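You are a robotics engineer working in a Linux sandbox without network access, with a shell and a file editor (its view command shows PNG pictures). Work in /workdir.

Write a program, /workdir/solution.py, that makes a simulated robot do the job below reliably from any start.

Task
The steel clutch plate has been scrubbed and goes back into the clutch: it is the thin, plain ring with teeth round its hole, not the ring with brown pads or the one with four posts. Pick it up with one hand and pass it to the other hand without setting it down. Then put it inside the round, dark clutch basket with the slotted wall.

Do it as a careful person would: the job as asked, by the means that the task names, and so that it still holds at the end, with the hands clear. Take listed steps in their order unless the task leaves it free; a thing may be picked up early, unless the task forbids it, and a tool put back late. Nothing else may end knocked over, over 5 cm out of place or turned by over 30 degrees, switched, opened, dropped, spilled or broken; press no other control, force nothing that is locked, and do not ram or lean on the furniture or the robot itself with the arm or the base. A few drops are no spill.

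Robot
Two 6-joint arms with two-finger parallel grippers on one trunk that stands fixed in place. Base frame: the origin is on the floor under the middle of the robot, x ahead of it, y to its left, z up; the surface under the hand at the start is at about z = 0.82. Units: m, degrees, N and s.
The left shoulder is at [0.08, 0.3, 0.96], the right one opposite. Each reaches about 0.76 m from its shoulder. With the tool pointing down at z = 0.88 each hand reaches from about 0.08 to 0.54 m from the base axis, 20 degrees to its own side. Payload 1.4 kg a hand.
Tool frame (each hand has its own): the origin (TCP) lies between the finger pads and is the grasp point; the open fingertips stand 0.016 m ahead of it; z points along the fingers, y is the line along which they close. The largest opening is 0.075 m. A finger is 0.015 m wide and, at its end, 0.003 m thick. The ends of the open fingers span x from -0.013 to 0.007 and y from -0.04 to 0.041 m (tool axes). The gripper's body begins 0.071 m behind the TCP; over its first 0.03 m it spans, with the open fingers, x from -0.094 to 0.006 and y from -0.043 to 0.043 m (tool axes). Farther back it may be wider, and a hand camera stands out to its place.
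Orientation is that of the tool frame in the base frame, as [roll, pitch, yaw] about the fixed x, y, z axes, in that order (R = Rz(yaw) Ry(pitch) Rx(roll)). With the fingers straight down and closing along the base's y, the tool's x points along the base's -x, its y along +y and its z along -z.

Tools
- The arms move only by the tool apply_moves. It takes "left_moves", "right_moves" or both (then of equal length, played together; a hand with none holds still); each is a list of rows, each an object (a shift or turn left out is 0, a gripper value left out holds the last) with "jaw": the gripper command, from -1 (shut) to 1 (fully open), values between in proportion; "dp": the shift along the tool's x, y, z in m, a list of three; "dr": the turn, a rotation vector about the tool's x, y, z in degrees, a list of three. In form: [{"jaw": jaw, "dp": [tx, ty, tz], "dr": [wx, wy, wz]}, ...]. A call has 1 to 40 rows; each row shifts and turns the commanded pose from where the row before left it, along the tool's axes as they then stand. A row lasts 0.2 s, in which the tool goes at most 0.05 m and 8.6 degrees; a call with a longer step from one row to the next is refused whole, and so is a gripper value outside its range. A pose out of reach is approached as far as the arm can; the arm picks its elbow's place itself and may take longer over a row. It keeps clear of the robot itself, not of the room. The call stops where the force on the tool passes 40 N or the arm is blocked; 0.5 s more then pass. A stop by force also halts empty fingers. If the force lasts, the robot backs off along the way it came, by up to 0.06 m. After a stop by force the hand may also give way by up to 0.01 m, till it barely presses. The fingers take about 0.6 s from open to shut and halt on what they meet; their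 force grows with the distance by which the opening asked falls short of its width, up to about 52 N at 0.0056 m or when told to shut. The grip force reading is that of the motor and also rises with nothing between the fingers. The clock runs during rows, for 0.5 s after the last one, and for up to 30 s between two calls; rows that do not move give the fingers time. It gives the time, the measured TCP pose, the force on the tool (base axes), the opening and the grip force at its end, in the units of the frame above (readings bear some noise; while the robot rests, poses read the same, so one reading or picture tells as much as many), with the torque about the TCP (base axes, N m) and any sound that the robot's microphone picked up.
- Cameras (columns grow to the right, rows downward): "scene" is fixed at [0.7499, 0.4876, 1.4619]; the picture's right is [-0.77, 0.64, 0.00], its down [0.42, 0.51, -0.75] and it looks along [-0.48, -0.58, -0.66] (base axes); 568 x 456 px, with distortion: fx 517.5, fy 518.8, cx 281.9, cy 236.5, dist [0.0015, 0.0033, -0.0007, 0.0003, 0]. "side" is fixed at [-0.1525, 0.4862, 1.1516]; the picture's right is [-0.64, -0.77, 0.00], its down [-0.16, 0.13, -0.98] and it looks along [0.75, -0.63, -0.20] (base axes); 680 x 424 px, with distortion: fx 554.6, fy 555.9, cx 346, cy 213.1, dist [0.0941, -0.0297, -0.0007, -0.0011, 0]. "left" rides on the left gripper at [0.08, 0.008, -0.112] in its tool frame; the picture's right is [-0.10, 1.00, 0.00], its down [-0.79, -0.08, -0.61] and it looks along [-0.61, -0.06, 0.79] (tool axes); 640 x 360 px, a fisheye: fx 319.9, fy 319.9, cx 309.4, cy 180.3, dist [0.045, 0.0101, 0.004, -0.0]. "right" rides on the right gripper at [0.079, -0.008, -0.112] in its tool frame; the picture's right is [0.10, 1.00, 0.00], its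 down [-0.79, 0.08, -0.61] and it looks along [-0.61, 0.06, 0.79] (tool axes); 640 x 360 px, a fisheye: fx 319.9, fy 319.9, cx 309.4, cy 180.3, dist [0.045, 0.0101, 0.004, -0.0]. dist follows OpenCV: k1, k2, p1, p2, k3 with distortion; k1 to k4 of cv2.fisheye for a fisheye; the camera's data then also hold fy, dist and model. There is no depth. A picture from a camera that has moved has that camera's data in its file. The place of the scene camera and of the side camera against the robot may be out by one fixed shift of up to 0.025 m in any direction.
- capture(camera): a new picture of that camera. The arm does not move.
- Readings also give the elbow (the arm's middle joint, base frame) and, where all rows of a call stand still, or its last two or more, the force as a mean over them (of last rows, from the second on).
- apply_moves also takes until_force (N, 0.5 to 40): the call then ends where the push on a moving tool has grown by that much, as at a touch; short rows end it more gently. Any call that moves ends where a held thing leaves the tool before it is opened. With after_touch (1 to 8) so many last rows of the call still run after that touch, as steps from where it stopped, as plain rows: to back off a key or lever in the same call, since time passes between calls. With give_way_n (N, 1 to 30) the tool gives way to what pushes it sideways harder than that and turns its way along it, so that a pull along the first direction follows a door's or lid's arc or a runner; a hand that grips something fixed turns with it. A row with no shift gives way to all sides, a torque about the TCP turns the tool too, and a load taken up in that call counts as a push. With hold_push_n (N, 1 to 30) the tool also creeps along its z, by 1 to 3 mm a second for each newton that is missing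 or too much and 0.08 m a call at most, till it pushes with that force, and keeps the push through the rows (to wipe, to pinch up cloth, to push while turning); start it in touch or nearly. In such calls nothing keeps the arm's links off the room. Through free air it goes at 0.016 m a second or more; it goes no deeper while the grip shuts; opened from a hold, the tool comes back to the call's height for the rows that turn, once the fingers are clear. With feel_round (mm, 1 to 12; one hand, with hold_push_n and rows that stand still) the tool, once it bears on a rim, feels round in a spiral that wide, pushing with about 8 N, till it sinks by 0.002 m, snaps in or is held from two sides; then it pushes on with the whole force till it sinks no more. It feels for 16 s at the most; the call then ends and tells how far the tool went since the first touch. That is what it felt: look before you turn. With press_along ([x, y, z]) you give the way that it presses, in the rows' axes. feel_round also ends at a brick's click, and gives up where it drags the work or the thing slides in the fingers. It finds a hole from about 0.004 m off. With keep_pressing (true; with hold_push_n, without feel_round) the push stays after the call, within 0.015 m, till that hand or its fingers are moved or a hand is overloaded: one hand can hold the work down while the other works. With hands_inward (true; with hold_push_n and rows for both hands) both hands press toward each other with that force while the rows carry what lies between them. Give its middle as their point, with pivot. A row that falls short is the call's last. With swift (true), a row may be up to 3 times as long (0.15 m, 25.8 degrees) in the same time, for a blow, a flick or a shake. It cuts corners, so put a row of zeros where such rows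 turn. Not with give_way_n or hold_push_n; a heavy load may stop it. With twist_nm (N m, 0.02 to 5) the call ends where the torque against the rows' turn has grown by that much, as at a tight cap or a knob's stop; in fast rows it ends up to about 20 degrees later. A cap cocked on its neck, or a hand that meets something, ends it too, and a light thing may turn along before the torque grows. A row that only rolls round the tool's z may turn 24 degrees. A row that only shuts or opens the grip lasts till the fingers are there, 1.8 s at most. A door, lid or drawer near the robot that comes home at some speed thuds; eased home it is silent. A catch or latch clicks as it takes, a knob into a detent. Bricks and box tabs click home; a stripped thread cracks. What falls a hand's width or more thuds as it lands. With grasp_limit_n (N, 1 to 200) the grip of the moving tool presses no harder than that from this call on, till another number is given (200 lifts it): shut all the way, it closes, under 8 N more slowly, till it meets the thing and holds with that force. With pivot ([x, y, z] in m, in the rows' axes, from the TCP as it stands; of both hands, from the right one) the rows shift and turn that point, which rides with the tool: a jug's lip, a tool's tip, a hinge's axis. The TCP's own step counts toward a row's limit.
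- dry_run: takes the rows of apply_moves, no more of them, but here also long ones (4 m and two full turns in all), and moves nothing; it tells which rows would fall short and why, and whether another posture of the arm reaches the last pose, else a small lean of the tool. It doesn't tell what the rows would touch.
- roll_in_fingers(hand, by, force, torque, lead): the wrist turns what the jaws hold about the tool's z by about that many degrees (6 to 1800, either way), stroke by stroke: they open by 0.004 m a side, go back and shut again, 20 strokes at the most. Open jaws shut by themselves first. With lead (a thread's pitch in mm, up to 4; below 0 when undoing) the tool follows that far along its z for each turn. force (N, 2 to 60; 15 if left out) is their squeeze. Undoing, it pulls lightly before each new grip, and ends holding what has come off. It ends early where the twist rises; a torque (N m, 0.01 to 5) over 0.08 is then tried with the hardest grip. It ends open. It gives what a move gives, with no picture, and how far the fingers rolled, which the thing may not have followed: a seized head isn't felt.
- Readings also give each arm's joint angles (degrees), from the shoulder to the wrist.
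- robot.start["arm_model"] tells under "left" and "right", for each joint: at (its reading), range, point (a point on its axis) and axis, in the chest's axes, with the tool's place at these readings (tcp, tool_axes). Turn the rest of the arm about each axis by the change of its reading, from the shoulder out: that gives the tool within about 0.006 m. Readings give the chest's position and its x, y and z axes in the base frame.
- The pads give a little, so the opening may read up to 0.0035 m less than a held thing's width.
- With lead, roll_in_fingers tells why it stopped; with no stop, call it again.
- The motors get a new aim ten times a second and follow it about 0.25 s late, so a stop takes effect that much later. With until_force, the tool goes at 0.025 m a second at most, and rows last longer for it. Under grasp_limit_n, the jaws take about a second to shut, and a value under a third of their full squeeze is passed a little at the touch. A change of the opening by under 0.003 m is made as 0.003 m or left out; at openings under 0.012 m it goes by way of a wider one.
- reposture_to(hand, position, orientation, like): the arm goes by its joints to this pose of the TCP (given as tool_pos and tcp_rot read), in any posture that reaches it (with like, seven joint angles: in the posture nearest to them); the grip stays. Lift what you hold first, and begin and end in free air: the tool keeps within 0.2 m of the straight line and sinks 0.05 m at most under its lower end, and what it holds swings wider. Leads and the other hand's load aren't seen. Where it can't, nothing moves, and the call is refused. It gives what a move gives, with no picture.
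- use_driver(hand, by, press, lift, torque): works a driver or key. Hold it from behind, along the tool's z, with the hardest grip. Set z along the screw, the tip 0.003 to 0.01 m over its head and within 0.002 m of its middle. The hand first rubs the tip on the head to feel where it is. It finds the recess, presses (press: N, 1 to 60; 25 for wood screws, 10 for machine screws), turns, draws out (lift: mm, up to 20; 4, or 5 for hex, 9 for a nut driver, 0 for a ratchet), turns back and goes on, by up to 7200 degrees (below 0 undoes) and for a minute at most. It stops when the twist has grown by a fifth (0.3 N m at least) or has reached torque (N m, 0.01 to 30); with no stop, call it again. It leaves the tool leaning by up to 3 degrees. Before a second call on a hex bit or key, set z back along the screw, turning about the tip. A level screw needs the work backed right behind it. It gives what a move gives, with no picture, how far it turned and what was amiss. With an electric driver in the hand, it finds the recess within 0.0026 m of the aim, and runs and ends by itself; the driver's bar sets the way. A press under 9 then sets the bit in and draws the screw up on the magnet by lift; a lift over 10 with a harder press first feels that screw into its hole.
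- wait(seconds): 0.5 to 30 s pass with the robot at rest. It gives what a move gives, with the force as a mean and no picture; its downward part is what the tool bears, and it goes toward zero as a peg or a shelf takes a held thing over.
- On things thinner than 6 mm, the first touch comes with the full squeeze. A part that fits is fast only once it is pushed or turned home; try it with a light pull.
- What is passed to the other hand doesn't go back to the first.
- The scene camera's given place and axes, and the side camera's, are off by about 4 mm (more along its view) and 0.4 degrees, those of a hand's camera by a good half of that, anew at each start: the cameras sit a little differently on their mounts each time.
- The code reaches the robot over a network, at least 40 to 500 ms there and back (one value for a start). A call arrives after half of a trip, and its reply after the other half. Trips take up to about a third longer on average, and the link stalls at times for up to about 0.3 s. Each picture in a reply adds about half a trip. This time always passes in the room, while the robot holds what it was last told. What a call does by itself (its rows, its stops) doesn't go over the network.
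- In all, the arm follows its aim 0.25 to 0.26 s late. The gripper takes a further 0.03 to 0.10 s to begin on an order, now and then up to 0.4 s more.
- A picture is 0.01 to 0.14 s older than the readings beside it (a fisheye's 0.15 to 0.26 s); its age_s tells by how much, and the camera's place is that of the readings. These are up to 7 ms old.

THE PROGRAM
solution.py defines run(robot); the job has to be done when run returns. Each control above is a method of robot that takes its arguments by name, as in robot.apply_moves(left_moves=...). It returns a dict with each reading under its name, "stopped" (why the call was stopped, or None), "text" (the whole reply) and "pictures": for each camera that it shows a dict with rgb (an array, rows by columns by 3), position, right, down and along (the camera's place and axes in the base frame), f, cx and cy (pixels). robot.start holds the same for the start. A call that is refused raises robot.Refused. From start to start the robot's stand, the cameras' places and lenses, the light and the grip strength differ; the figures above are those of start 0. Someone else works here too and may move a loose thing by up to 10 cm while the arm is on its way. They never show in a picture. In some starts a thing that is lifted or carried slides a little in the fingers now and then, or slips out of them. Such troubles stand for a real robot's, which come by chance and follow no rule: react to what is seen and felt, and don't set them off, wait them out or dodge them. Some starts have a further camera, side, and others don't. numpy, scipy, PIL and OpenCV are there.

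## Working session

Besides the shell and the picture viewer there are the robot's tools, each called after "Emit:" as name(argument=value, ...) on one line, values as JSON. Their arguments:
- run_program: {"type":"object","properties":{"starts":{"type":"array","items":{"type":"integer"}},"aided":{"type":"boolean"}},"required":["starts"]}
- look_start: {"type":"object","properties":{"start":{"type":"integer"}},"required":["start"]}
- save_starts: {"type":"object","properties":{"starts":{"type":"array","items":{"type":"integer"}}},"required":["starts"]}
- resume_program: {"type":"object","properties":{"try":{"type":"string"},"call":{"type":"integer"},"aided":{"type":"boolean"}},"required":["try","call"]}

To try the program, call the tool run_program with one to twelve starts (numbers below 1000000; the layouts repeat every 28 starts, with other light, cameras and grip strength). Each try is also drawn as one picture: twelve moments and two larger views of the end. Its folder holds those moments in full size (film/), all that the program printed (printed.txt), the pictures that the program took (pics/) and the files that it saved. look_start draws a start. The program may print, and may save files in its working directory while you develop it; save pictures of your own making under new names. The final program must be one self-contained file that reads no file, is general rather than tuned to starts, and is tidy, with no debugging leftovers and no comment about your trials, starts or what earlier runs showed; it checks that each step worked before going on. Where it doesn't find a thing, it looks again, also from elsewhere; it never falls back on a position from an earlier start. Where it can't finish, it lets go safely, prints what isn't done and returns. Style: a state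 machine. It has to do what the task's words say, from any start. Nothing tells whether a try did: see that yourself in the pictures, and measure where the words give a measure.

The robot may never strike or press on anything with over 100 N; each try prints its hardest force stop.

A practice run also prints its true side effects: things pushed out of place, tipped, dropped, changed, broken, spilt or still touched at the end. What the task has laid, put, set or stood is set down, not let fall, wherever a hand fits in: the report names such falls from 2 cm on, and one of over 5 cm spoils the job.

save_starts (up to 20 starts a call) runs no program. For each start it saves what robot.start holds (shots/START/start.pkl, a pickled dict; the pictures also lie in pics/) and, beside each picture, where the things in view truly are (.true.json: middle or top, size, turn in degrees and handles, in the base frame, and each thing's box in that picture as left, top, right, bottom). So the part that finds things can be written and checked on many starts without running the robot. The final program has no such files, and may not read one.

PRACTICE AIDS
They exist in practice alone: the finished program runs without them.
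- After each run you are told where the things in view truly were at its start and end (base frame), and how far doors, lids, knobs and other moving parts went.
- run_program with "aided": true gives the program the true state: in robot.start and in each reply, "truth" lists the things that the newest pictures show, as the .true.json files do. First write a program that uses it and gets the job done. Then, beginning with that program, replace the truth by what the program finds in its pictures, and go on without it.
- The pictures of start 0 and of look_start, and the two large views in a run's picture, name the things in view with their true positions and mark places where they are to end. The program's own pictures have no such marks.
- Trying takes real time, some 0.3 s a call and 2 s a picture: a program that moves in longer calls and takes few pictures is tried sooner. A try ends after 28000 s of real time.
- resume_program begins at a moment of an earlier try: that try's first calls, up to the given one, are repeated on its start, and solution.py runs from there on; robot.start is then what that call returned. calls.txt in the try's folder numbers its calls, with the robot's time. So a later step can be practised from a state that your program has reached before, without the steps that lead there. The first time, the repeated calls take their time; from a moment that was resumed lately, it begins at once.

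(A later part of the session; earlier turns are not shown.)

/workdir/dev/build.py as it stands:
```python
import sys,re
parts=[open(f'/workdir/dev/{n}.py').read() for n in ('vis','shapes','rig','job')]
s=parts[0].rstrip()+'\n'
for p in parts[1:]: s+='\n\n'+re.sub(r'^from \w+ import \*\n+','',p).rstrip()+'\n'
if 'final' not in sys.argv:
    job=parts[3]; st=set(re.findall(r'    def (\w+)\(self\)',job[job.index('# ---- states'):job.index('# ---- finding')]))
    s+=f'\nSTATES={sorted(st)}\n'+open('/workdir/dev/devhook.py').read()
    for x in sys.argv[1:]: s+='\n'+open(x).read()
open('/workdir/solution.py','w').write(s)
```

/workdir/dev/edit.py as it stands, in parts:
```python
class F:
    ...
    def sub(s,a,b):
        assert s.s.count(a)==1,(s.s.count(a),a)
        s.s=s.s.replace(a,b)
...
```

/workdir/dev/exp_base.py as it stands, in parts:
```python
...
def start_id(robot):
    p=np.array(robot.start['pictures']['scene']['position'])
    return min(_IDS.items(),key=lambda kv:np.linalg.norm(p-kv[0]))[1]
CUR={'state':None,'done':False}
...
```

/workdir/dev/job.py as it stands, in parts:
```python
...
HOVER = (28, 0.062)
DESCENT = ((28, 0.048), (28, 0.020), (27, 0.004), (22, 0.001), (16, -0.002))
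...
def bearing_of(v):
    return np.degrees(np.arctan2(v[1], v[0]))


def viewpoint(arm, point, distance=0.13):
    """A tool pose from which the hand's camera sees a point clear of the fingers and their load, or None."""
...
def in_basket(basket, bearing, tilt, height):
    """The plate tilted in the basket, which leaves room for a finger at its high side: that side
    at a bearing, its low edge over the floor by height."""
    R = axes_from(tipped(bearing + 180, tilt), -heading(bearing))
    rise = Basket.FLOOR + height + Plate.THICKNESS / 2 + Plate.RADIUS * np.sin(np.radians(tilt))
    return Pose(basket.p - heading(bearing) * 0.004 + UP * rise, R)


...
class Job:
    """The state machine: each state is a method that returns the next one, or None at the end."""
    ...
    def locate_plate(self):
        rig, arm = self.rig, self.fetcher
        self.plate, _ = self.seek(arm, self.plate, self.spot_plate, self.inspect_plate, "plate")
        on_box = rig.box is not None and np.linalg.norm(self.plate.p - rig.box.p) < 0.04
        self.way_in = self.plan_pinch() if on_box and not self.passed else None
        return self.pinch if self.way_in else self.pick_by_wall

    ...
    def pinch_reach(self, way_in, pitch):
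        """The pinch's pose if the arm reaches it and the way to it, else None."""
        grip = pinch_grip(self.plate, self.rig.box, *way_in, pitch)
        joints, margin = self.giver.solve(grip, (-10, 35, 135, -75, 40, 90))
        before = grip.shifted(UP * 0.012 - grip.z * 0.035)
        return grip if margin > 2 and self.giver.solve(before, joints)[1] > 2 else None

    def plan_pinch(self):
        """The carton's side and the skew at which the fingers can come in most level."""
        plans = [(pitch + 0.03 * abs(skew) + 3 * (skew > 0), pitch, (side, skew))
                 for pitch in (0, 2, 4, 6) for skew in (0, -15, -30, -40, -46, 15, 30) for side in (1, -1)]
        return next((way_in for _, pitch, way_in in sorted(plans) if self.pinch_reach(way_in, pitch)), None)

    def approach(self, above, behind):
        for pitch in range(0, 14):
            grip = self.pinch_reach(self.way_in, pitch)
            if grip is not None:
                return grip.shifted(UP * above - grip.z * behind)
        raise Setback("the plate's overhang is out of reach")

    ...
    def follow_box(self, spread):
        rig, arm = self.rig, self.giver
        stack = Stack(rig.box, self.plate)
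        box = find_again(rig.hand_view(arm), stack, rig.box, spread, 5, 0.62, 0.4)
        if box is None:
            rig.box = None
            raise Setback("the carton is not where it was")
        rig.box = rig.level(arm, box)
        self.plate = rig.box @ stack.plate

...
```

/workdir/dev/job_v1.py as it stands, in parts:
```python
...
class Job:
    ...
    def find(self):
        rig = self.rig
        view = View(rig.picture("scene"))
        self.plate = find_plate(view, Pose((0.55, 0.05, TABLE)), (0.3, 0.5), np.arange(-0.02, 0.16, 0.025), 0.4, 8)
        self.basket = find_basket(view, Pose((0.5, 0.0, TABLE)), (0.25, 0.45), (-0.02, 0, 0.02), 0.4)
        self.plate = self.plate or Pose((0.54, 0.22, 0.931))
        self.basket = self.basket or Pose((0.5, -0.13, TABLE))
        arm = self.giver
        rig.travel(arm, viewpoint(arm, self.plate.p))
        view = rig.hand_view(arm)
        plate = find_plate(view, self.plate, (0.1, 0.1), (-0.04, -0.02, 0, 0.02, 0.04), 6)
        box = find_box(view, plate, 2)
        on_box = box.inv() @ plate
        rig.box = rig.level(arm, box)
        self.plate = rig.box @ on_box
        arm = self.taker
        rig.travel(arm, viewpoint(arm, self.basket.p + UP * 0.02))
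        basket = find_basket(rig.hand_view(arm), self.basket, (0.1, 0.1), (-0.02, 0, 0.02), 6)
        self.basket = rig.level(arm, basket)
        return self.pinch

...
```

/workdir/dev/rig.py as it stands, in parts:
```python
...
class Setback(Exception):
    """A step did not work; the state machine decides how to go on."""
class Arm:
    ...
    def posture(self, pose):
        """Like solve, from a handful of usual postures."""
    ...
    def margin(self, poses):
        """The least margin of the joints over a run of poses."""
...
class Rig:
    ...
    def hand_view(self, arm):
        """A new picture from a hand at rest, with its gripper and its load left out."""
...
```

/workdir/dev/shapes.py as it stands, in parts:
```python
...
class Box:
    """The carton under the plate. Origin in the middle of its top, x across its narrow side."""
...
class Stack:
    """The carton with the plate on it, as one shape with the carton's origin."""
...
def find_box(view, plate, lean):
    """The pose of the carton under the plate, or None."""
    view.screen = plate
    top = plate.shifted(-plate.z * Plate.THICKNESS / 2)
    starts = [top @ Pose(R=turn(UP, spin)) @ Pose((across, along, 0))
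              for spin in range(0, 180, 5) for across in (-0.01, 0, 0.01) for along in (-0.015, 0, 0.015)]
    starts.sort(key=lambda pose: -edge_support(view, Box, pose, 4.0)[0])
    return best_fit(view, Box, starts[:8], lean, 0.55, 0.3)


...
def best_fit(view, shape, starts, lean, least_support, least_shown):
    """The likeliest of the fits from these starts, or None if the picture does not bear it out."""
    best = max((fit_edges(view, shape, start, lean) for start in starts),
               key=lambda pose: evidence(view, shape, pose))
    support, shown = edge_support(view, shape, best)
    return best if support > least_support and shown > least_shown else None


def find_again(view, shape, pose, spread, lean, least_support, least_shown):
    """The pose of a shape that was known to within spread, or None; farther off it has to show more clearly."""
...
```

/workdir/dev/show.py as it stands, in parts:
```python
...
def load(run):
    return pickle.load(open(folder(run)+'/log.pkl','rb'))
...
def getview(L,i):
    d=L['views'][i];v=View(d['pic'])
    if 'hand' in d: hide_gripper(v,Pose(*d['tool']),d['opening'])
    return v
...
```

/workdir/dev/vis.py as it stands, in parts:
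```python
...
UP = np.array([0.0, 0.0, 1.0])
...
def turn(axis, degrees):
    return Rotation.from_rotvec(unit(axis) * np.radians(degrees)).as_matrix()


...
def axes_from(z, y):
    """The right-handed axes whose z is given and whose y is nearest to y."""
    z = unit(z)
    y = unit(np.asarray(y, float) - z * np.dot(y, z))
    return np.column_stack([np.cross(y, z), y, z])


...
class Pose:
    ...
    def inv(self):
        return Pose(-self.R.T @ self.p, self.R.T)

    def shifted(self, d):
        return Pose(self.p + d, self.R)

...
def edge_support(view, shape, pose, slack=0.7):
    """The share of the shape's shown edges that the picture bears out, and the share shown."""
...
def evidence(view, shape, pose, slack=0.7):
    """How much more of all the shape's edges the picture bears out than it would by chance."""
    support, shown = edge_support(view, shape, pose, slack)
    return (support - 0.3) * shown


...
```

View /workdir/runs/015_start204/film.png

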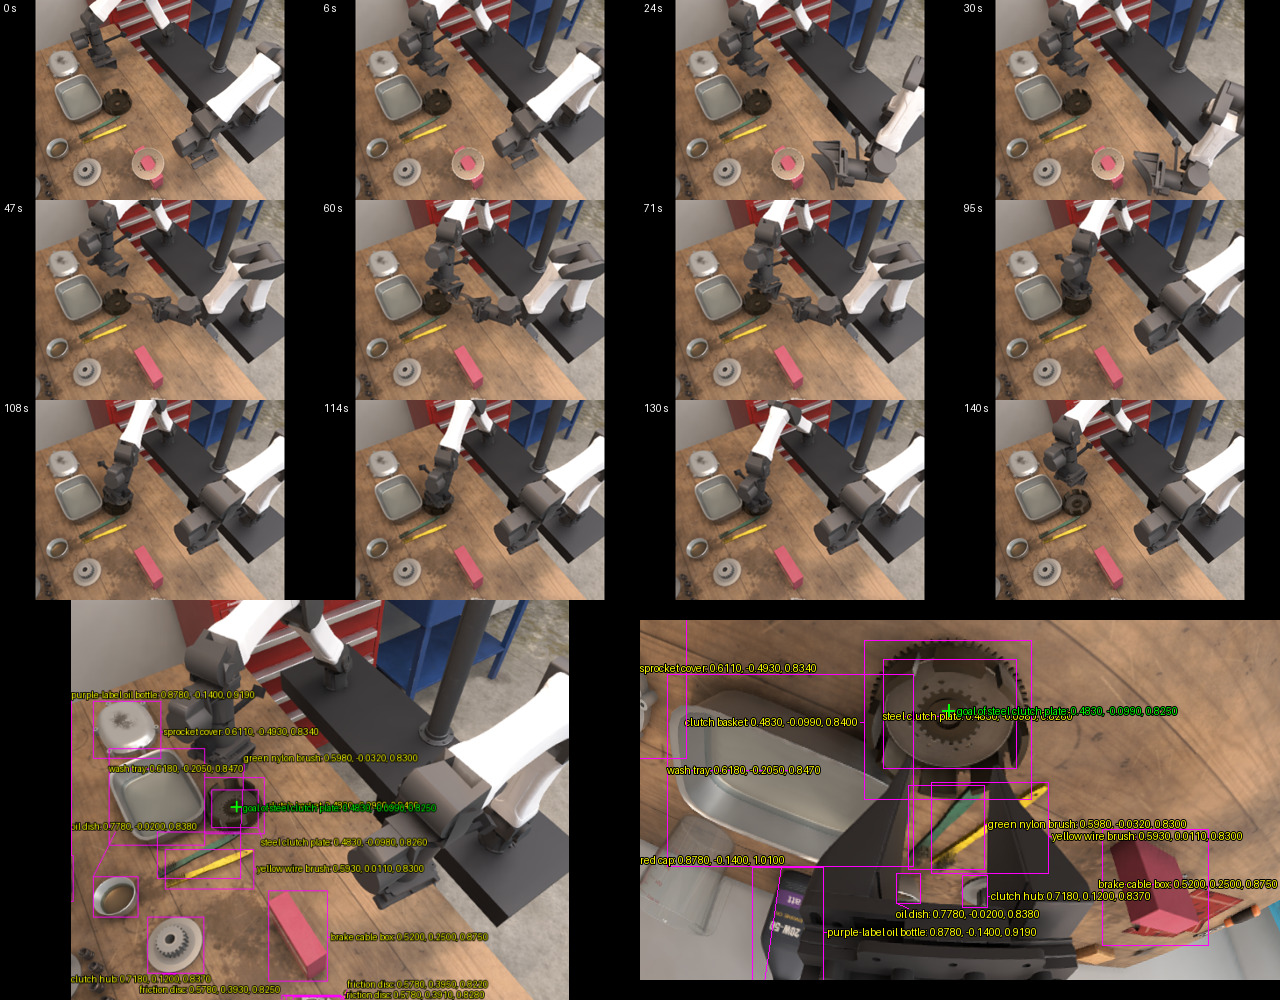

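```bash
cd /workdir; cat dev/devhook.py; cat dev/exp_base.py; cat dev/exp_slip.py; ls runs/015_start204; cut -c1-220 runs/015_start204/trace.txt | head -90
```

```text
# ================= DEV HOOKS
import pickle, time, traceback
np.set_printoptions(precision=4, suppress=True, linewidth=170)
LOG = {'views': [], 'moves': [], 'fits': []}
def _wrap(name):
    f = globals()[name]
    def g(view, *a, **k):
        r = f(view, *a, **k)
        shape = {'find_plate': Plate, 'find_plate_again': Plate, 'find_box': Box}.get(name) or a[0]
        i = getattr(view, 'idx', -1)
        if isinstance(shape, Stack): shape.__name__ = 'Stack'; LOG['stack'] = (shape.plate.p, shape.plate.R)
        LOG['fits'].append((i, name, shape.__name__, None if r is None else (r.p, r.R), None if view.screen is None else (view.screen.p, view.screen.R),
                            [(x.p, x.R) if isinstance(x, Pose) else [(y.p, y.R) for y in x] if isinstance(x, list) else getattr(x, '__name__', x) for x in a], k))
        if r is None: print(f'  v{i} {shape.__name__} NONE')
        else:
            arm = getattr(view, 'arm', None); ex = ''
            if shape is Plate: ex = f'teeth {Plate.teeth(view, r):.2f} clut {Plate.clutter(view, r, Plate.HOLE):.2f} {Plate.clutter(view, r, Plate.FACE):.2f}'
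            if shape is Plate and arm is not None:
                l = arm.tool.inv() @ r; ex += f' intool {(l.p*1000).round(1)} n {l.z.round(2)}'
            if shape is Basket and view.screen is not None:
                l = r.inv() @ view.screen; ex = f'plate-in-basket {((view.screen.p-r.p)*1000).round(1)} tilt {angle_between(l.z, UP):.1f}'
            print(f'  v{i} {shape.__name__} {(r.p*1000).round(1)} lean {angle_between(r.z, UP):.1f} sup {np.round(edge_support(view, shape, r), 2)} {ex}')
        return r
    globals()[name] = g
for _n in ('find_plate', 'find_plate_again', 'best_fit'): _wrap(_n)
_pli = plate_lies_in
def plate_lies_in(view, basket):
    print(f'  v{view.idx} teeth-in-basket', round(Plate.teeth(view, basket @ Pose((0, 0, 0.0075)), .004), 2))
    return _pli(view, basket)
_vinit = View.__init__
def _vi(self, picture):
    _vinit(self, picture); self.idx = len(LOG['views']); LOG['views'].append({'pic': picture})
View.__init__ = _vi
_hv = Rig.hand_view
def _hv2(self, arm, *a, **k):
    v = _hv(self, arm, *a, **k); v.arm = arm
    LOG['views'][v.idx].update(hand=arm.name, tool=(arm.tool.p, arm.tool.R), opening=arm.opening, skew=arm.skew, joints=arm.joints, free=v.free > .5)
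    return v
Rig.hand_view = _hv2
class _Spy:
    def __init__(s, r): s.r = r; s.n = 0; s.start = r.start; s.Refused = r.Refused
    def capture(s, **k): s.n += 1; return s.r.capture(**k)
    def wait(s, **k): s.n += 1; return s.r.wait(**k)
    def apply_moves(s, **k):
        s.n += 1; r = s.r.apply_moves(**k); s.last = r
        if r['stopped'] or 'out of reach' in r['text']: print('  STOP', r['stopped'], [l for l in r['text'].split('\n') if 'reach' in l])
        extra = [l for l in r['text'].split('\n') if not l.startswith(('left_', 'right_', 'time_s', 'chest', 'left joints', 'right joints'))]
        extra = [e for e in extra if 'out of reach' not in e and not e.startswith('stopped')]
        if extra: print('  TEXT', [e[:160] for e in extra])
        return r
_play = Rig.play
def _play2(self, arm, rows):
    q0, s0 = arm.joints.copy(), arm.sense.copy()
    try: return _play(self, arm, rows)
    finally:
        r = getattr(self.robot, 'last', None)
        if r is not None and not (len(rows) == 1 and rows[0] == {'dp': [0, 0, 0]}):
            LOG['moves'].append((arm.name, q0, arm.joints.copy(), arm.command.copy(), arm.sense.copy(), r['time_s']))
            g = getattr(arm, 'goal', None); e = '' if g is None or 'jaw' in rows[0] else f'err {((arm.tool.p-g.p)*1000).round(1)} {arm.tool.gap(g)[1]:.1f}'
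            tr = ''
            print(f"#{self.robot.n} t{r['time_s']} {arm.name[0]} n{len(rows)} {(arm.tool.p*1000).round(0)} {e} F{np.round(r[arm.name+'_contact_force'])} w{arm.opening} g{r[arm.name+'_finger_force']}" + (' JAW' if 'jaw' in rows[0] else ''))
Rig.play = _play2
for _n in ('go_straight', 'travel'):
    def _mk(f):
        def g(self, arm, goal, *a, **k):
            arm.goal = goal; return f(self, arm, goal, *a, **k)
        return g
    setattr(Rig, _n, _mk(getattr(Rig, _n)))
import functools
for _n, _f in list(vars(Job).items()):
    if callable(_f) and _n in STATES:
        def _mk2(f, n):
            @functools.wraps(f)
            def g(self, *a, **k):
                print('==', n); return f(self, *a, **k)
            return g
        setattr(Job, _n, _mk2(_f, _n))
_run = run
def run(robot):
    import sys, io
    real = sys.stdout; buf = io.StringIO(); sys.stdout = buf
    try: _run(_Spy(robot))
    except Exception: traceback.print_exc(file=buf)
    finally:
        sys.stdout = real; open('trace.txt', 'w').write(buf.getvalue()); pickle.dump(LOG, open('log.pkl', 'wb'))
        L = buf.getvalue().split('\n')
        print(' '.join(l[3:] if l.startswith('==') else '[' + l.strip()[:150] + ']' for l in L if l and not l.startswith(('#', '  v'))))

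# ================= EXPERIMENT BASE
_IDS={(0.75, 0.488, 1.462): 0, (0.242, -0.444, 1.58): 1, (0.797, -0.493, 1.464): 2, (-0.172, 0.745, 1.578): 3, (0.651, -0.39, 1.623): 4, (0.721, 0.573, 1.433): 5, (-0.217, 0.646, 1.642): 6, (0.665, -0.608, 1.399): 7, (0.3, 0.464, 1.626): 8, (0.454, 0.505, 1.562): 9, (0.647, 0.586, 1.438): 10, (0.687, 0.579, 1.448): 11, (0.496, 0.422, 1.617): 12, (0.783, 0.814, 1.674): 13, (0.442, 0.625, 1.475): 14, (0.747, 0.549, 1.384): 15, (0.608, 0.579, 1.467): 16, (0.547, 0.529, 1.564): 17, (0.674, -0.349, 1.614): 18, (0.729, 0.536, 1.458): 19, (0.214, 0.726, 1.854): 20, (0.115, -0.385, 1.585): 21, (0.832, -0.819, 1.645): 22, (0.616, 0.7, 1.869): 23, (-0.314, 0.645, 1.536): 24, (0.67, 0.534, 1.496): 25, (0.213, -0.419, 1.635): 26, (0.629, 0.723, 1.848): 27}
def start_id(robot):
    p=np.array(robot.start['pictures']['scene']['position'])
    return min(_IDS.items(),key=lambda kv:np.linalg.norm(p-kv[0]))[1]
CUR={'state':None,'done':False}
for _n in STATES:
    def _mk3(f,n):
        @functools.wraps(f)
        def g(self,*a,**k):
            CUR['state']=n; CUR['job']=self; CUR['k']=0; return f(self,*a,**k)
        return g
    setattr(Job,_n,_mk3(getattr(Job,_n),_n))
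def slip_in(table):
    """table: start -> (state, hand, nth long move, share)"""
    p0=Rig.play
    def play(self,arm,rows):
        sc=table.get(start_id(self.robot))
        if sc and not CUR['done'] and CUR['state']==sc[0] and arm.name==sc[1] and arm.held is not None and 'jaw' not in rows[0] and len(rows)>3:
            CUR['k']+=1
            if CUR['k']==sc[2]:
                CUR['done']=True
                n=max(1,int(len(rows)*sc[3])); p0(self,arm,rows[:n])
                p0(self,arm,[{'jaw':2*(arm.opening+.02)/.075-1}]*3+([{'dp':[0,0,-.03]}]*2 if arm.opening<.01 else [])+[{'jaw':-1}]*3)
                arm.forget_command(); raise Setback('TEST slip')
        return p0(self,arm,rows)
    Rig.play=play
slip_in({5:('offer','left',1,.2),8:('lower','right',1,.7),9:('offer','left',1,.5),10:('lower','right',1,.78),11:('lower','right',1,.6),12:('offer','left',1,.3)})
calls.txt
film
film.png
log.pkl
pics
printed.txt
solution.py
trace.txt
== survey
  v0 Plate [533.1 242.5 940.3] lean 0.0 sup [0.9 1. ] teeth 0.83 clut 0.01 0.01
  v0 Basket [ 491.3 -113.3  815.1] lean 0.0 sup [0.7 1. ] 
#2 t5.9 r n14 [ 432. -140.  986.] err [-1.6 -1.8 -0.7] 0.5 F[-10.  -3.  -6.] w0.0749 g0.1
  v1 Basket [486.7 -96.5 816.4] lean 1.1 sup [0.67 1.  ] 
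== locate_plate
#5 t12.8 l n15 [ 458.  249. 1057.] err [-1.1 -2.3 -1.2] 0.4 F[-5.  1. -3.] w0.0749 g0.1
  v2 Plate [523.4 247.6 931.3] lean 0.8 sup [0.89 1.  ] teeth 0.60 clut 0.02 0.05 intool [ -4.    6.8 141.9] n [-0.43  0.01 -0.9 ]
  v2 Box [523.2 248.  930.3] lean 1.5 sup [0.93 0.45] 
== pinch
#8 t16.4 l n2 [ 458.  249. 1058.]  F[-3.  2. -3.] w0.0749 g0.1 JAW
#9 t24.1 l n32 [ 436.  292. 1021.] err [1.9 2.1 2.2] 1.2 F[ 4.  1. -1.] w0.0749 g0.0
  v3 Stack [517.4 251.2 933.5] lean 4.6 sup [0.92 0.84] 
#12 t28.4 l n5 [436. 300. 968.] err [-2.4  0.1 -2.1] 0.8 F[-2. -1.  2.] w0.0749 g0.0
  v4 Stack [523.6 256.4 935.6] lean 0.2 sup [0.84 0.87] 
#15 t32.6 l n6 [451. 291. 950.] err [-0.1 -1.1  0.6] 0.2 F[-2. -0.  1.] w0.0749 g0.1
#16 t35.2 l n8 [476. 267. 938.] err [0.5 0.3 0.7] 0.6 F[-4. -1.  4.] w0.0749 g0.1
#17 t37.3 l n4 [477. 267. 936.]  F[-2.  0.  2.] w0.0012 g52.2 JAW
#18 t40.1 l n9 [477. 267. 974.] err [ 1.2 -0.  -3.2] 0.1 F[ 2.  2. -4.] w0.0012 g52.1
== offer
#19 t47.2 l n30 [378.  42. 959.] err [ 0.  -0.6 -3.6] 0.9 F[0. 0. 2.] w0.0012 g52.3
== take
#20 t48.7 r n2 [ 434. -138.  986.]  F[ 0. -0.  2.] w0.0538 g0.1 JAW
#21 t51.6 r n7 [ 388.  -53. 1032.] err [-1.3 -0.2 -1.8] 0.6 F[2. 1. 1.] w0.0538 g0.0
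  v5 Plate [423.1  22.1 957.6] lean 30.3 sup [0.78 0.92] teeth 0.90 clut 0.17 0.05 intool [-18.8  36.6 103.5] n [ 0.02  0.02 -1.  ]
#24 t55.8 r n6 [426. -26. 981.] err [ 1.8 -0.4  1.9] 0.3 F[4. 2. 3.] w0.0538 g0.1
  v6 Plate [423.6  22.4 955.5] lean 31.1 sup [0.79 0.88] teeth 0.68 clut 0.18 0.04 intool [ 0.1 39.4 37.9] n [ 0.01 -0.   -1.  ]
#27 t60.1 r n7 [434. -16. 956.] err [-0.9  0.   2.5] 0.5 F[ 1. -0.  4.] w0.0538 g0.1
  v7 Plate [423.3  22.7 954.8] lean 30.4 sup [0.75 0.85] teeth 0.79 clut 0.17 0.05 intool [-2.4 38.1 10.2] n [-0.01 -0.02 -1.  ]
#30 t63.8 r n3 [435. -16. 949.] err [ 0.4 -1.  -2.5] 0.4 F[-8. -5. -2.] w0.0538 g0.1
  v8 Plate [424.   21.1 954.6] lean 30.2 sup [0.77 0.83] teeth 0.73 clut 0.19 0.08 intool [-4.8 39.2  4. ] n [-0.01  0.   -1.  ]
#33 t67.1 r n2 [435. -16. 951.] err [-0.8  0.4 -0.4] 0.1 F[-8. -4. -3.] w0.0538 g0.0
  v9 Plate [423.7  21.1 954.1] lean 30.2 sup [0.78 0.83] teeth 0.75 clut 0.10 0.08 intool [-2.6 38.2  7.1] n [-0. -0. -1.]
#36 t70.9 r n4 [435. -15. 952.]  F[-0.  1.  0.] w0.0363 g52.3 JAW
== hand_over
#37 t72.7 l n3 [378.  42. 960.]  F[-0. -1.  1.] w0.03 g0.1 JAW
#38 t74.7 l n5 [349.  88. 974.] err [ 1.  -0.4  5. ] 1.1 F[ 3. -1. -4.] w0.03 g0.1
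#39 t81.5 l n28 [ 338.  299. 1007.] err [-2.2 -0.6 -1.7] 0.9 F[-4. -1. -3.] w0.03 g0.0
== locate_basket
#40 t84.8 r n10 [410. -31. 950.] err [ 0.7 -0.8 -1.4] 0.8 F[-2. -2.  0.] w0.0328 g52.2
  v10 Basket [489.  -91.2 816.5] lean 0.8 sup [0.7  0.96] plate-in-basket [-91.2  95.  126.5] tilt 9.5
== lower
#43 t95.3 r n33 [512. -92. 937.] err [-0.7 -1.   3.5] 0.4 F[0. 1. 0.] w0.0328 g51.3
  v11 Plate [482.  -91.5 912.6] lean 28.2 sup [0.93 0.74] teeth 0.60 clut 0.40 0.01 intool [-6.3 37.9  8.3] n [ 0.02  0.01 -1.  ]
  v11 Basket [483.7 -96.7 818.5] lean 1.2 sup [0.75 0.49] plate-in-basket [-1.7  5.2 94.1] tilt 28.4
#46 t100.2 r n4 [509. -94. 921.] err [-1.3  1.7 -1.9] 0.3 F[2. 1. 2.] w0.0328 g52.5
#47 t101.6 r n2 [510. -97. 922.] err [-0.1 -1.2 -1.5] 0.2 F[-2. -1.  0.] w0.0328 g52.2
#48 t103.1 r n2 [510. -96. 921.] err [-0.4 -0.4 -1.8] 0.2 F[-5. -3. -2.] w0.0328 g52.1
  v12 Plate [479.1 -95.4 897.1] lean 28.2 sup [0.91 0.74] teeth 0.65 clut 0.40 0.01 intool [-6.6 37.9  7.8] n [ 0.02  0.02 -1.  ]
  v12 Basket [483.1 -93.8 818.7] lean 0.3 sup [0.75 0.42] plate-in-basket [-4.1 -1.6 78.5] tilt 28.4
#51 t108.0 r n7 [511. -93. 898.] err [1.  1.6 3. ] 0.5 F[ 1. -0.  1.] w0.0328 g51.4
#52 t109.4 r n2 [511. -95. 894.] err [ 0.8 -0.1 -0.9] 0.3 F[0. 0. 1.] w0.0328 g51.7
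  v13 Plate [480.3 -94.7 870.5] lean 28.6 sup [0.9  0.72] teeth 0.89 clut 0.45 0.02 intool [-6.2 37.4  6.8] n [ 0.03  0.03 -1.  ]
  v13 Basket [482.9 -92.9 818.7] lean 0.0 sup [0.76 0.54] plate-in-basket [-2.7 -1.8 51.8] tilt 28.6
#55 t114.0 r n5 [509. -95. 875.] err [-1.1 -1.3 -0.5] 0.4 F[-9. -5. -2.] w0.0328 g52.4
  v14 Plate [477.7 -95.1 854.6] lean 26.9 sup [0.76 0.72] teeth 0.79 clut 0.34 0.03 intool [-4.8 37.1  5. ] n [-0.02  0.03 -1.  ]
  v14 Basket [482.9 -93.  818.8] lean 0.3 sup [0.7  0.57] plate-in-basket [-5.2 -2.1 35.8] tilt 26.7
#58 t118.9 r n7 [512. -94. 865.] err [ 0.2 -1.5  0.7] 0.2 F[-5. -3. -1.] w0.0328 g52.3
  v15 Plate [479.  -93.9 845.6] lean 22.3 sup [0.75 0.72] teeth 0.87 clut 0.36 0.05 intool [-6.5 37.4  6.7] n [ 0.02  0.03 -1.  ]
  v15 Basket [482.9 -93.9 818.7] lean 0.2 sup [0.75 0.63] plate-in-basket [-3.8  0.  26.9] tilt 22.2
#61 t124.1 r n8 [515. -95. 856.] err [ 0.5 -0.8  2.3] 0.4 F[-6. -3. -1.] w0.0328 g52.4
  v16 Plate [479.6 -95.8 840.6] lean 16.4 sup [0.79 0.72] teeth 0.85 clut 0.39 0.06 intool [-6.2 37.4  6.2] n [ 0.01  0.03 -1.  ]
  v16 Basket [482.2 -95.  818.4] lean 0.3 sup [0.79 0.61] plate-in-basket [-2.6 -0.8 22.3] tilt 16.6
== release
#64 t129.5 r n4 [513. -95. 856.]  F[-0.  1. -0.] w0.0386 g0.1 JAW
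#65 t133.2 r n13 [507. -95. 912.] err [ 1.1  0.9 -1.4] 0.3 F[ 1. -1. -2.] w0.0386 g0.0
== verify
#66 t138.3 r n19 [ 444. -114.  954.] err [-0.2 -0.7  1.6] 0.2 F[ 0.  0. -2.] w0.0386 g0.1
  v17 Basket [488.9 -92.6 817.4] lean 0.7 sup [0.73 0.88] 
  v17 teeth-in-basket 0.74
== finish
Done: the plate was passed from hand to hand and lies flat in the basket.
```

```bash
cd /workdir/dev; cat t13.py | head -40; ls ../shots | head -3; ls ../shots | wc -l; cat edit.py
```

```text
# re-run logged plate finds with the present code
from show import *
import multiprocessing as mp
def job(d):
    L=pickle.load(open(d+'/log.pkl','rb'));out=[]
    for f in L['fits']:
        if f[2]!='Plate': continue
        v=getview(L,f[0]);a=f[5];g=Pose(*a[0])
        if f[6]: r=find_plate_again(v,g,a[1][0],a[3])
        elif len(a)==5: r=find_plate(v,g,*a[1:],0.)
        else: r=find_plate(v,g,*a[1:],6,.3)
        if (r is None)!=(f[3] is None) or (r is not None and np.linalg.norm(r.p-f[3][0])>.0015):
            out.append(f'{d[-11:]} v{f[0]} {len(a)} {f[6]} old {None if f[3] is None else (f[3][0]*1000).round(0)} new {None if r is None else ((r.p*1000).round(0),np.round(edge_support(v,Plate,r),2))}')
    return out
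with mp.Pool(2) as p:
    for o in p.map(job,sorted(sum([glob.glob(f'/workdir/runs/{int(a):03d}_*') for a in sys.argv[1:]],[]))):
        if o: print('\n'.join(o))
0
1
10
28
class F:
    def __init__(s,p): s.p='/workdir/dev/'+p; s.s=open(s.p).read()
    def __enter__(s): return s
    def __exit__(s,*e):
        if e[0] is None: open(s.p,'w').write(s.s)
    def sub(s,a,b):
        assert s.s.count(a)==1,(s.s.count(a),a)
        s.s=s.s.replace(a,b)
    def between(s,a,b,new):
        assert s.s.count(a)==1,(s.s.count(a),a)
        i=s.s.index(a); j=s.s.index(b,i+1) if b else len(s.s)
        s.s=s.s[:i]+new+s.s[j:]
```

```bash
cd /workdir/dev; head -30 show.py; nproc; cat > t14.py <<'EOF'
# reach maps for moved things
import pickle,numpy as np,sys
from job import *
class R: 
    start=pickle.load(open('/workdir/shots/0/start.pkl','rb'))
j=Job(R)
print('pinch: rows y, cols x; box long axis as logged')
L=pickle.load(open('/workdir/runs/015_start204/log.pkl','rb'))
b=[f for f in L['fits'] if f[2]=='Stack'][-1][3]; print(b[1].round(2))
xs=np.arange(.42,.69,.03); print('     ',' '.join(f'{x:9.2f}' for x in xs))
for y in np.arange(.10,.36,.05):
    row=[]
    for x in xs:
        j.rig.box=Pose((x,y,.93),axes_from(UP,(0,1,0)) if abs(b[1][1,1])>.7 else axes_from(UP,(1,0,0))); j.plate=Pose((x,y,.931))
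        w=j.plan_pinch()
        if w is None: row.append('     -   ');continue
        j.way_in=w
        pitch=next(p for p in range(14) if j.pinch_reach(w,p))
        first=j.approach(.085,.05); f2=first @ Pose((first.inv()(j.plate.p)[0] + 0.027, 0, 0))
        ok=j.giver.posture(f2)[1]>.3; ok2=j.giver.margin([f2,j.approach(.03,.05),j.approach(.012,.035),j.approach(0,0)])>.3
        v=viewpoint(j.giver,j.plate.p+UP*.01) is not None
        row.append(f'{w[0]:2d}{w[1]:4d}{pitch:1d}'+('' if ok else 'F')+('' if ok2 else 'M')+('' if v else 'V')); row[-1]=row[-1].ljust(9)
    print(f'{y:.2f} ',' '.join(row))
print('basket')
arm=j.taker
xs=np.arange(.38,.65,.03); print('     ',' '.join(f'{x:7.2f}' for x in xs))
arm.held=Pose((-.004,.038,.007),axes_from((0,0,-1),(0,1,0)))
for y in np.arange(-.25,.01,.05):
    row=[]
    for x in xs:
        B=Pose((x,y,.82)); ahead=bearing_of(B.p-arm.shoulder)
        step=lambda be,t,h: in_basket(B,be,t,h)@arm.held.inv()
        m=[min(8,arm.margin([step(ahead+s,*st) for st in DESCENT])) for s in (-15, -30, 0, 15, -45, 30, -60, 45, -75, 60)]
        s=(-15, -30, 0, 15, -45, 30, -60, 45, -75, 60)[int(np.argmax(m))]
        row.append(f'{max(m):3.0f}/{arm.posture(step(ahead+s,*HOVER))[1]:3.0f}')
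    print(f'{y:.2f}',' '.join(row))
EOF
python3 t14.py
```

```text
import sys,glob
sys.path.insert(0,'/workdir')
from dbg import *
import importlib.util,subprocess,re
src=''.join(re.sub(r'^from \w+ import \*\n+','',open(f'/workdir/dev/{n}.py').read())+'\n' for n in ('vis','shapes','rig','job'))
exec(src)
def load(run):
    return pickle.load(open(folder(run)+'/log.pkl','rb'))
def folder(run):
    run=str(run)
    if ':' in run: a,b=run.split(':'); return f'/workdir/runs/{int(a):03d}_start{b}'
    if run[0]=='s': return sorted(glob.glob(f'/workdir/runs/*_start{run[1:]}'))[-1]
    return glob.glob(f'/workdir/runs/{int(run):03d}_*')[0]
def getview(L,i):
    d=L['views'][i];v=View(d['pic'])
    if 'hand' in d: hide_gripper(v,Pose(*d['tool']),d['opening'])
    return v
def show(L,ids,cols=3,scale=1):
    ims=[]
    for i in ids:
        v=getview(L,i);items=[]
        for f in L['fits']:
            if f[0]==i:
                if f[4] is not None: v.screen=Pose(*f[4])
                if f[3] is not None: items.append((Stack(Pose(),Pose(*L['stack'])) if f[2]=='Stack' else globals()[f[2]],Pose(*f[3]),{'Stack':(255,255,0),'Plate':(0,255,0),'Box':(255,255,0),'Basket':(0,255,255)}[f[2]]))
        im=draw(v,items,scale=scale,edge_points=edge_points,mask=False);cv2.putText(im,str(i),(5,25),0,.8,(0,0,255),2);ims.append(im)
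    sheet(ims,cols)
if __name__=='__main__':
    L=load(sys.argv[1]);ids=[int(x) for x in sys.argv[2].split(',')] if len(sys.argv)>2 and sys.argv[2]!='all' else [i for i,d in enumerate(L['views']) if 'hand' in d]
    show(L,ids,int(sys.argv[3]) if len(sys.argv)>3 else 3,float(sys.argv[4]) if len(sys.argv)>4 else 1)
2
pinch: rows y, cols x; box long axis as logged
[[-1.    0.01  0.  ]
 [-0.01 -1.   -0.  ]
 [ 0.   -0.    1.  ]]
           0.42      0.45      0.48      0.51      0.54      0.57      0.60      0.63      0.66
0.10  -1   06   -1   06   -1 -404   -1 -402   -1 -460   -1 -400   -1   00   -1   00   -1   00  
0.15  -1 -465   -1 -464   -1 -404   -1 -402   -1 -460   -1 -400   -1 -300   -1   00   -1   00  
0.20  -1 -464   -1 -463   -1 -462   -1 -402   -1 -400   -1 -400   -1 -300   -1   00   -1   00  
0.25  -1 -404   -1 -462   -1 -402   -1 -460   -1 -400   -1 -300   -1 -300   -1   00   -1   00  
0.30  -1 -402   -1 -402   -1 -460   -1 -400   -1 -300   -1 -300   -1 -150   -1   00   -1   00  
0.35  -1 -302   -1 -302   -1 -400   -1 -300   -1 -300   -1 -150   -1 -150   -1   00   -1   00  
basket
         0.38    0.41    0.44    0.47    0.50    0.53    0.56    0.59    0.62    0.65
-0.25   8/ 51   8/ 50   8/ 49   8/ 48   8/ 48   8/ 46   8/ 42   8/ 34   2/  2  -3/  2
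-0.20   8/ 50   8/ 50   8/ 49   8/ 48   8/ 48   8/ 45   8/ 41   8/ 32   2/  2  -2/-90
-0.15   8/ 50   8/ 49   8/ 49   8/ 48   8/ 47   8/ 44   8/ 39   8/ 17 -14/-14 -90/-90
-0.10   8/ 49   8/ 49   8/ 48   8/ 48   8/ 45   8/ 41   8/ 32   2/  2 -90/-90 -90/-90
-0.05   8/ 49   8/ 48   8/ 48   8/ 45   8/ 42   8/ 34   8/ 17 -14/-14 -90/-90 -90/-90
-0.00   8/ 48   8/ 48   8/ 45   8/ 41   8/ 34   8/ 17 -14/-14 -90/-90 -90/-90 -90/-90
```

```bash
cd /workdir/dev; cat > t15.py <<'EOF'
# plate-only and box-only support at the stack fits; and what a plate slid along the box would give
from show import *
import multiprocessing as mp
def job(d):
    L=pickle.load(open(d+'/log.pkl','rb'));out=[]
    if 'stack' not in L: return out
    rel=Pose(*L['stack'])
    for f in L['fits']:
        if f[2]!='Stack' or f[3] is None: continue
        v=getview(L,f[0]);box=Pose(*f[3]);plate=box@rel
        s=edge_support(v,Plate,plate); v.screen=plate; b=edge_support(v,Box,box); v.screen=None
        row=f'{d[-12:]} v{f[0]} plate {s[0]:.2f}/{s[1]:.2f} box {b[0]:.2f}/{b[1]:.2f} |'
        for dy in (.006,.015,.03):
            st=Stack(box,plate.shifted(box.y*dy))
            r=find_again(v,st,box,.024,5,.62,.4)
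            if r is None: row+=' none          '
            else:
                p=r@st.plate; row+=f' {np.linalg.norm(p.p-plate.p)*1000:3.0f}mm {edge_support(v,Plate,p)[0]:.2f} {edge_support(v,st,r)[0]:.2f}'
        out.append(row)
    return out
with mp.Pool(2) as p:
    for o in p.map(job,sorted(sum([glob.glob(f'/workdir/runs/{int(a):03d}_*') for a in sys.argv[1:]],[]))):
        if o: print('\n'.join(o))
EOF
python3 t15.py 11 15
```

```text
/011_start18 v3 plate 0.78/0.76 box 0.90/0.69 |   7mm 0.68 0.82  17mm 0.36 0.70  33mm 0.31 0.66
/011_start18 v4 plate 0.79/0.74 box 0.83/0.37 |  10mm 0.66 0.74  21mm 0.63 0.67 none          
/011_start19 v3 plate 0.85/0.69 box 0.90/0.62 |   6mm 0.73 0.83  15mm 0.46 0.76  29mm 0.46 0.75
/011_start19 v4 plate 0.76/1.00 box 0.85/0.65 |   6mm 0.73 0.79  15mm 0.62 0.75  30mm 0.55 0.71
/011_start20 v4 plate 0.83/0.83 box 0.91/0.65 |   6mm 0.51 0.76  15mm 0.32 0.68  30mm 0.38 0.67
/011_start20 v5 plate 0.73/1.00 box 0.88/0.66 |   6mm 0.67 0.78  15mm 0.62 0.74  30mm 0.43 0.64
/011_start21 v4 plate 0.77/0.65 box 0.92/0.63 |   5mm 0.59 0.83  14mm 0.42 0.75  30mm 0.21 0.63
/011_start21 v5 plate 0.75/1.00 box 0.84/0.63 |   6mm 0.71 0.79  16mm 0.65 0.77  30mm 0.56 0.72
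/011_start22 v3 plate 0.85/0.72 box 0.91/0.61 |   6mm 0.55 0.79  15mm 0.47 0.73  30mm 0.34 0.62
/011_start22 v4 plate 0.71/1.00 box 0.84/0.65 |   6mm 0.71 0.81  15mm 0.66 0.79  30mm 0.61 0.75
/011_start23 v3 plate 0.81/0.67 box 0.92/0.65 |   5mm 0.68 0.84  15mm 0.45 0.75  30mm 0.34 0.67
/011_start23 v4 plate 0.73/1.00 box 0.85/0.65 |   6mm 0.70 0.80  16mm 0.65 0.79  30mm 0.58 0.76
/011_start24 v4 plate 0.78/0.76 box 0.92/0.69 |   6mm 0.59 0.81  15mm 0.38 0.72  30mm 0.35 0.68
/011_start24 v5 plate 0.74/1.00 box 0.84/0.66 |   6mm 0.71 0.80  16mm 0.62 0.75  31mm 0.53 0.67
/011_start25 v3 plate 0.83/0.73 box 0.88/0.61 |   5mm 0.58 0.78  15mm 0.38 0.69  30mm 0.45 0.68
/011_start25 v4 plate 0.69/1.00 box 0.86/0.66 |   6mm 0.68 0.77  19mm 0.89 0.79  29mm 0.80 0.76
/011_start26 v3 plate 0.79/0.70 box 0.84/0.61 |   5mm 0.51 0.73  14mm 0.28 0.64  30mm 0.38 0.66
/011_start26 v4 plate 0.70/1.00 box 0.82/0.66 |   6mm 0.63 0.74  14mm 0.51 0.68  30mm 0.48 0.63
/011_start27 v3 plate 0.75/0.72 box 0.92/0.62 |   6mm 0.52 0.77  15mm 0.35 0.67 none          
/011_start27 v4 plate 0.75/1.00 box 0.88/0.67 |   6mm 0.74 0.82  16mm 0.68 0.79  30mm 0.55 0.71
015_start200 v3 plate 0.72/0.72 box 0.90/0.61 |   6mm 0.42 0.74  15mm 0.36 0.66 none          
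015_start200 v4 plate 0.71/1.00 box 0.83/0.64 |   6mm 0.69 0.77  15mm 0.61 0.76  31mm 0.53 0.70
015_start201 v3 plate 0.80/0.85 box 0.91/0.63 |   6mm 0.49 0.73  15mm 0.33 0.64  30mm 0.42 0.64
015_start201 v4 plate 0.67/1.00 box 0.85/0.66 |   6mm 0.68 0.77  15mm 0.64 0.75  30mm 0.62 0.71
015_start202 v3 plate 0.74/0.71 box 0.92/0.66 |   5mm 0.62 0.83  14mm 0.39 0.74  30mm 0.29 0.64
015_start202 v4 plate 0.74/1.00 box 0.82/0.65 |   6mm 0.71 0.78  16mm 0.64 0.78  30mm 0.57 0.73
015_start203 v3 plate 0.77/0.65 box 0.91/0.61 |   5mm 0.53 0.80  15mm 0.32 0.71  30mm 0.38 0.70
015_start203 v4 plate 0.74/1.00 box 0.89/0.67 |   6mm 0.70 0.81  18mm 0.84 0.76  30mm 0.50 0.68
015_start204 v3 plate 0.88/0.80 box 0.93/0.64 |   6mm 0.62 0.80  15mm 0.40 0.68  30mm 0.40 0.67
015_start204 v4 plate 0.78/1.00 box 0.88/0.64 |   6mm 0.74 0.84  15mm 0.67 0.82  30mm 0.57 0.75
015_start205 v3 plate 0.78/0.69 box 0.92/0.65 |   6mm 0.60 0.82  15mm 0.35 0.75  30mm 0.44 0.75
015_start205 v4 plate 0.76/1.00 box 0.86/0.66 |   6mm 0.68 0.79  15mm 0.59 0.74  30mm 0.53 0.69
015_start206 v3 plate 0.69/0.72 box 0.84/0.61 |   5mm 0.47 0.70  15mm 0.25 0.63  30mm 0.35 0.63
015_start206 v4 plate 0.67/1.00 box 0.84/0.65 |   6mm 0.63 0.74  15mm 0.58 0.69  29mm 0.65 0.67
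015_start207 v3 plate 0.70/0.69 box 0.87/0.62 |   5mm 0.44 0.72  15mm 0.24 0.65  30mm 0.34 0.66
015_start207 v4 plate 0.74/1.00 box 0.87/0.65 |   6mm 0.62 0.75  15mm 0.57 0.71  30mm 0.42 0.62
015_start208 v4 plate 0.84/0.68 box 0.93/0.61 |   6mm 0.57 0.81  15mm 0.42 0.70 none          
015_start208 v5 plate 0.80/1.00 box 0.91/0.65 |   6mm 0.70 0.81  16mm 0.61 0.76  31mm 0.52 0.68
015_start209 v3 plate 0.84/0.78 box 0.90/0.62 |   6mm 0.58 0.77  15mm 0.37 0.68  30mm 0.45 0.69
015_start209 v4 plate 0.71/1.00 box 0.88/0.65 |   6mm 0.70 0.80  15mm 0.63 0.76  31mm 0.71 0.76
015_start210 v4 plate 0.82/0.69 box 0.93/0.64 |   6mm 0.56 0.83  15mm 0.40 0.71  30mm 0.23 0.62
015_start210 v5 plate 0.78/1.00 box 0.90/0.66 |   6mm 0.73 0.83  15mm 0.65 0.78  30mm 0.54 0.71
015_start211 v4 plate 0.77/0.70 box 0.91/0.65 |   5mm 0.62 0.82  15mm 0.41 0.73 none          
015_start211 v5 plate 0.73/1.00 box 0.83/0.64 |   6mm 0.72 0.80  16mm 0.63 0.77  30mm 0.58 0.73
```

```bash
cd /workdir/dev; cp job.py job_v3.py; cp shapes.py shapes_v3.py; cp rig.py rig_v3.py; python3 - <<'EOF'
from edit import F
with F('job.py') as f:
    f.sub('''        on_box = rig.box is not None and np.linalg.norm(self.plate.p - rig.box.p) < 0.04
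''','''        on_box = rig.box is not None and (np.abs(rig.box.inv()(self.plate.p)) < Box.HALF + (0.005, 0, -0.025)).all()
''')
    f.sub('''        box = find_again(rig.hand_view(arm), stack, rig.box, spread, 5, 0.62, 0.4)
        if box is None:
            rig.box = None
            raise Setback("the carton is not where it was")
''','''        view = rig.hand_view(arm)
        box = find_again(view, stack, rig.box, spread, 5, 0.62, 0.4)
        if box is None or edge_support(view, Plate, box @ stack.plate)[0] < 0.5:
            rig.box = None
            raise Setback("the plate or the carton under it is not where it was")
''')
with F('shapes.py') as f:
    f.sub('''    starts = [top @ Pose(R=turn(UP, spin)) @ Pose((across, along, 0))
              for spin in range(0, 180, 5) for across in (-0.01, 0, 0.01) for along in (-0.015, 0, 0.015)]
    starts.sort(key=lambda pose: -edge_support(view, Box, pose, 4.0)[0])
    return best_fit(view, Box, starts[:8], lean, 0.55, 0.3)
''','''    starts = [top @ Pose(R=turn(UP, spin)) @ Pose((across, along, 0))
              for spin, across, along in product(range(0, 180, 5), (-0.01, 0, 0.01), np.linspace(-0.045, 0.045, 7))]
    starts.sort(key=lambda pose: -evidence(view, Box, pose, 4.0))
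    return best_fit(view, Box, starts[:10], lean, 0.55, 0.3)
''')
EOF
cat > t16.py <<'EOF'
from show import *
import multiprocessing as mp,time
def job(d):
    L=pickle.load(open(d+'/log.pkl','rb'));out=[]
    for f in L['fits']:
        if f[2]!='Box' or f[3] is None: continue
        v=getview(L,f[0]);plate=Pose(*f[4]);t=time.process_time()
        r=find_box(v,plate,2);t=time.process_time()-t
        out.append(f'{d[-12:]} {None if r is None else np.linalg.norm(r.p-f[3][0])*1000:.1f}mm {t:.1f}s')
    return out
with mp.Pool(2) as p:
    print(' | '.join(sum(p.map(job,sorted(sum([glob.glob(f'/workdir/runs/{int(a):03d}_*') for a in sys.argv[1:]],[]))),[])))
EOF
python3 t16.py 9 10 11 15
```

```text
/009_start10 0.0mm 0.3s | s/009_start3 0.1mm 0.3s | s/009_start4 0.1mm 0.3s | s/009_start5 0.0mm 0.3s | s/009_start6 0.0mm 0.3s | s/009_start7 0.1mm 0.3s | s/009_start8 0.1mm 0.3s | s/009_start9 0.1mm 0.3s | /010_start11 0.0mm 0.3s | /010_start12 0.1mm 0.3s | /010_start13 0.1mm 0.3s | /010_start14 0.1mm 0.3s | /010_start15 0.1mm 0.3s | /010_start16 0.1mm 0.3s | /010_start17 0.1mm 0.3s | s/010_start4 0.1mm 0.3s | /011_start18 0.1mm 0.3s | /011_start19 0.0mm 0.3s | /011_start20 0.0mm 0.3s | /011_start21 0.0mm 0.3s | /011_start22 0.0mm 0.3s | /011_start23 0.2mm 0.3s | /011_start24 0.0mm 0.3s | /011_start25 0.0mm 0.3s | /011_start26 0.1mm 0.3s | /011_start27 0.0mm 0.3s | 015_start200 0.1mm 0.3s | 015_start201 0.2mm 0.3s | 015_start202 0.4mm 0.3s | 015_start203 0.0mm 0.3s | 015_start204 0.0mm 0.3s | 015_start205 0.1mm 0.3s | 015_start206 0.0mm 0.3s | 015_start207 0.0mm 0.3s | 015_start208 0.0mm 0.3s | 015_start209 0.0mm 0.3s | 015_start210 0.0mm 0.3s | 015_start211 0.1mm 0.3s
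```

```bash
cd /workdir/dev; cat > exp_move.py <<'EOF'
# ================= EXPERIMENT: wrong beliefs stand in for moved things
_MOVES={0:('pinch',0,'stack',(.07,.07)),1:('pinch',0,'stack',(.09,-.04)),2:('pinch',1,'stack',(-.05,.06)),3:('pinch',0,'plate',(0,.03)),
        4:('lower',0,'basket',(.05,.08)),5:('lower',0,'basket',(-.07,-.07)),6:('lower',0,'basket',(.02,.025)),7:('locate_basket',0,'basket',(-.09,.04)),
        8:('lower',1,'basket',(0,-.06)),9:('locate_plate',0,'plate',(.06,-.08)),10:('pinch',0,'stack',(-.03,-.035)),11:('lower',1,'basket',(-.03,.01))}
def _apply(job,at):
    sc=_MOVES.get(start_id(job.rig.robot))
    if not sc or CUR['done'] or CUR['state']!=sc[0] or at!=sc[1]: return
    CUR['done']=True; d=np.array([*sc[3],0]); print('TEST belief',sc)
    if sc[2] in('stack','plate'): job.plate=job.plate.shifted(d)
    if sc[2]=='stack': job.rig.box=job.rig.box.shifted(d)
    if sc[2]=='basket': job.basket=job.basket.shifted(d)
for _n in ('pinch','lower','locate_basket','locate_plate'):
    def _mk4(f,n):
        def g(self):
            CUR['state']=n; _apply(self,0); return f(self)
        return g
    setattr(Job,_n,_mk4(getattr(Job,_n),_n))
for _n in ('follow_box','follow_basket'):
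    def _mk5(f):
        def g(self,*a):
            r=f(self,*a); CUR['k']+=1; _apply(self,CUR['k']); return r
        return g
    setattr(Job,_n,_mk5(getattr(Job,_n)))
EOF
python3 build.py exp_base.py exp_move.py; python3 -c "import ast;ast.parse(open('/workdir/solution.py').read())"
```

```text
(no output)
```

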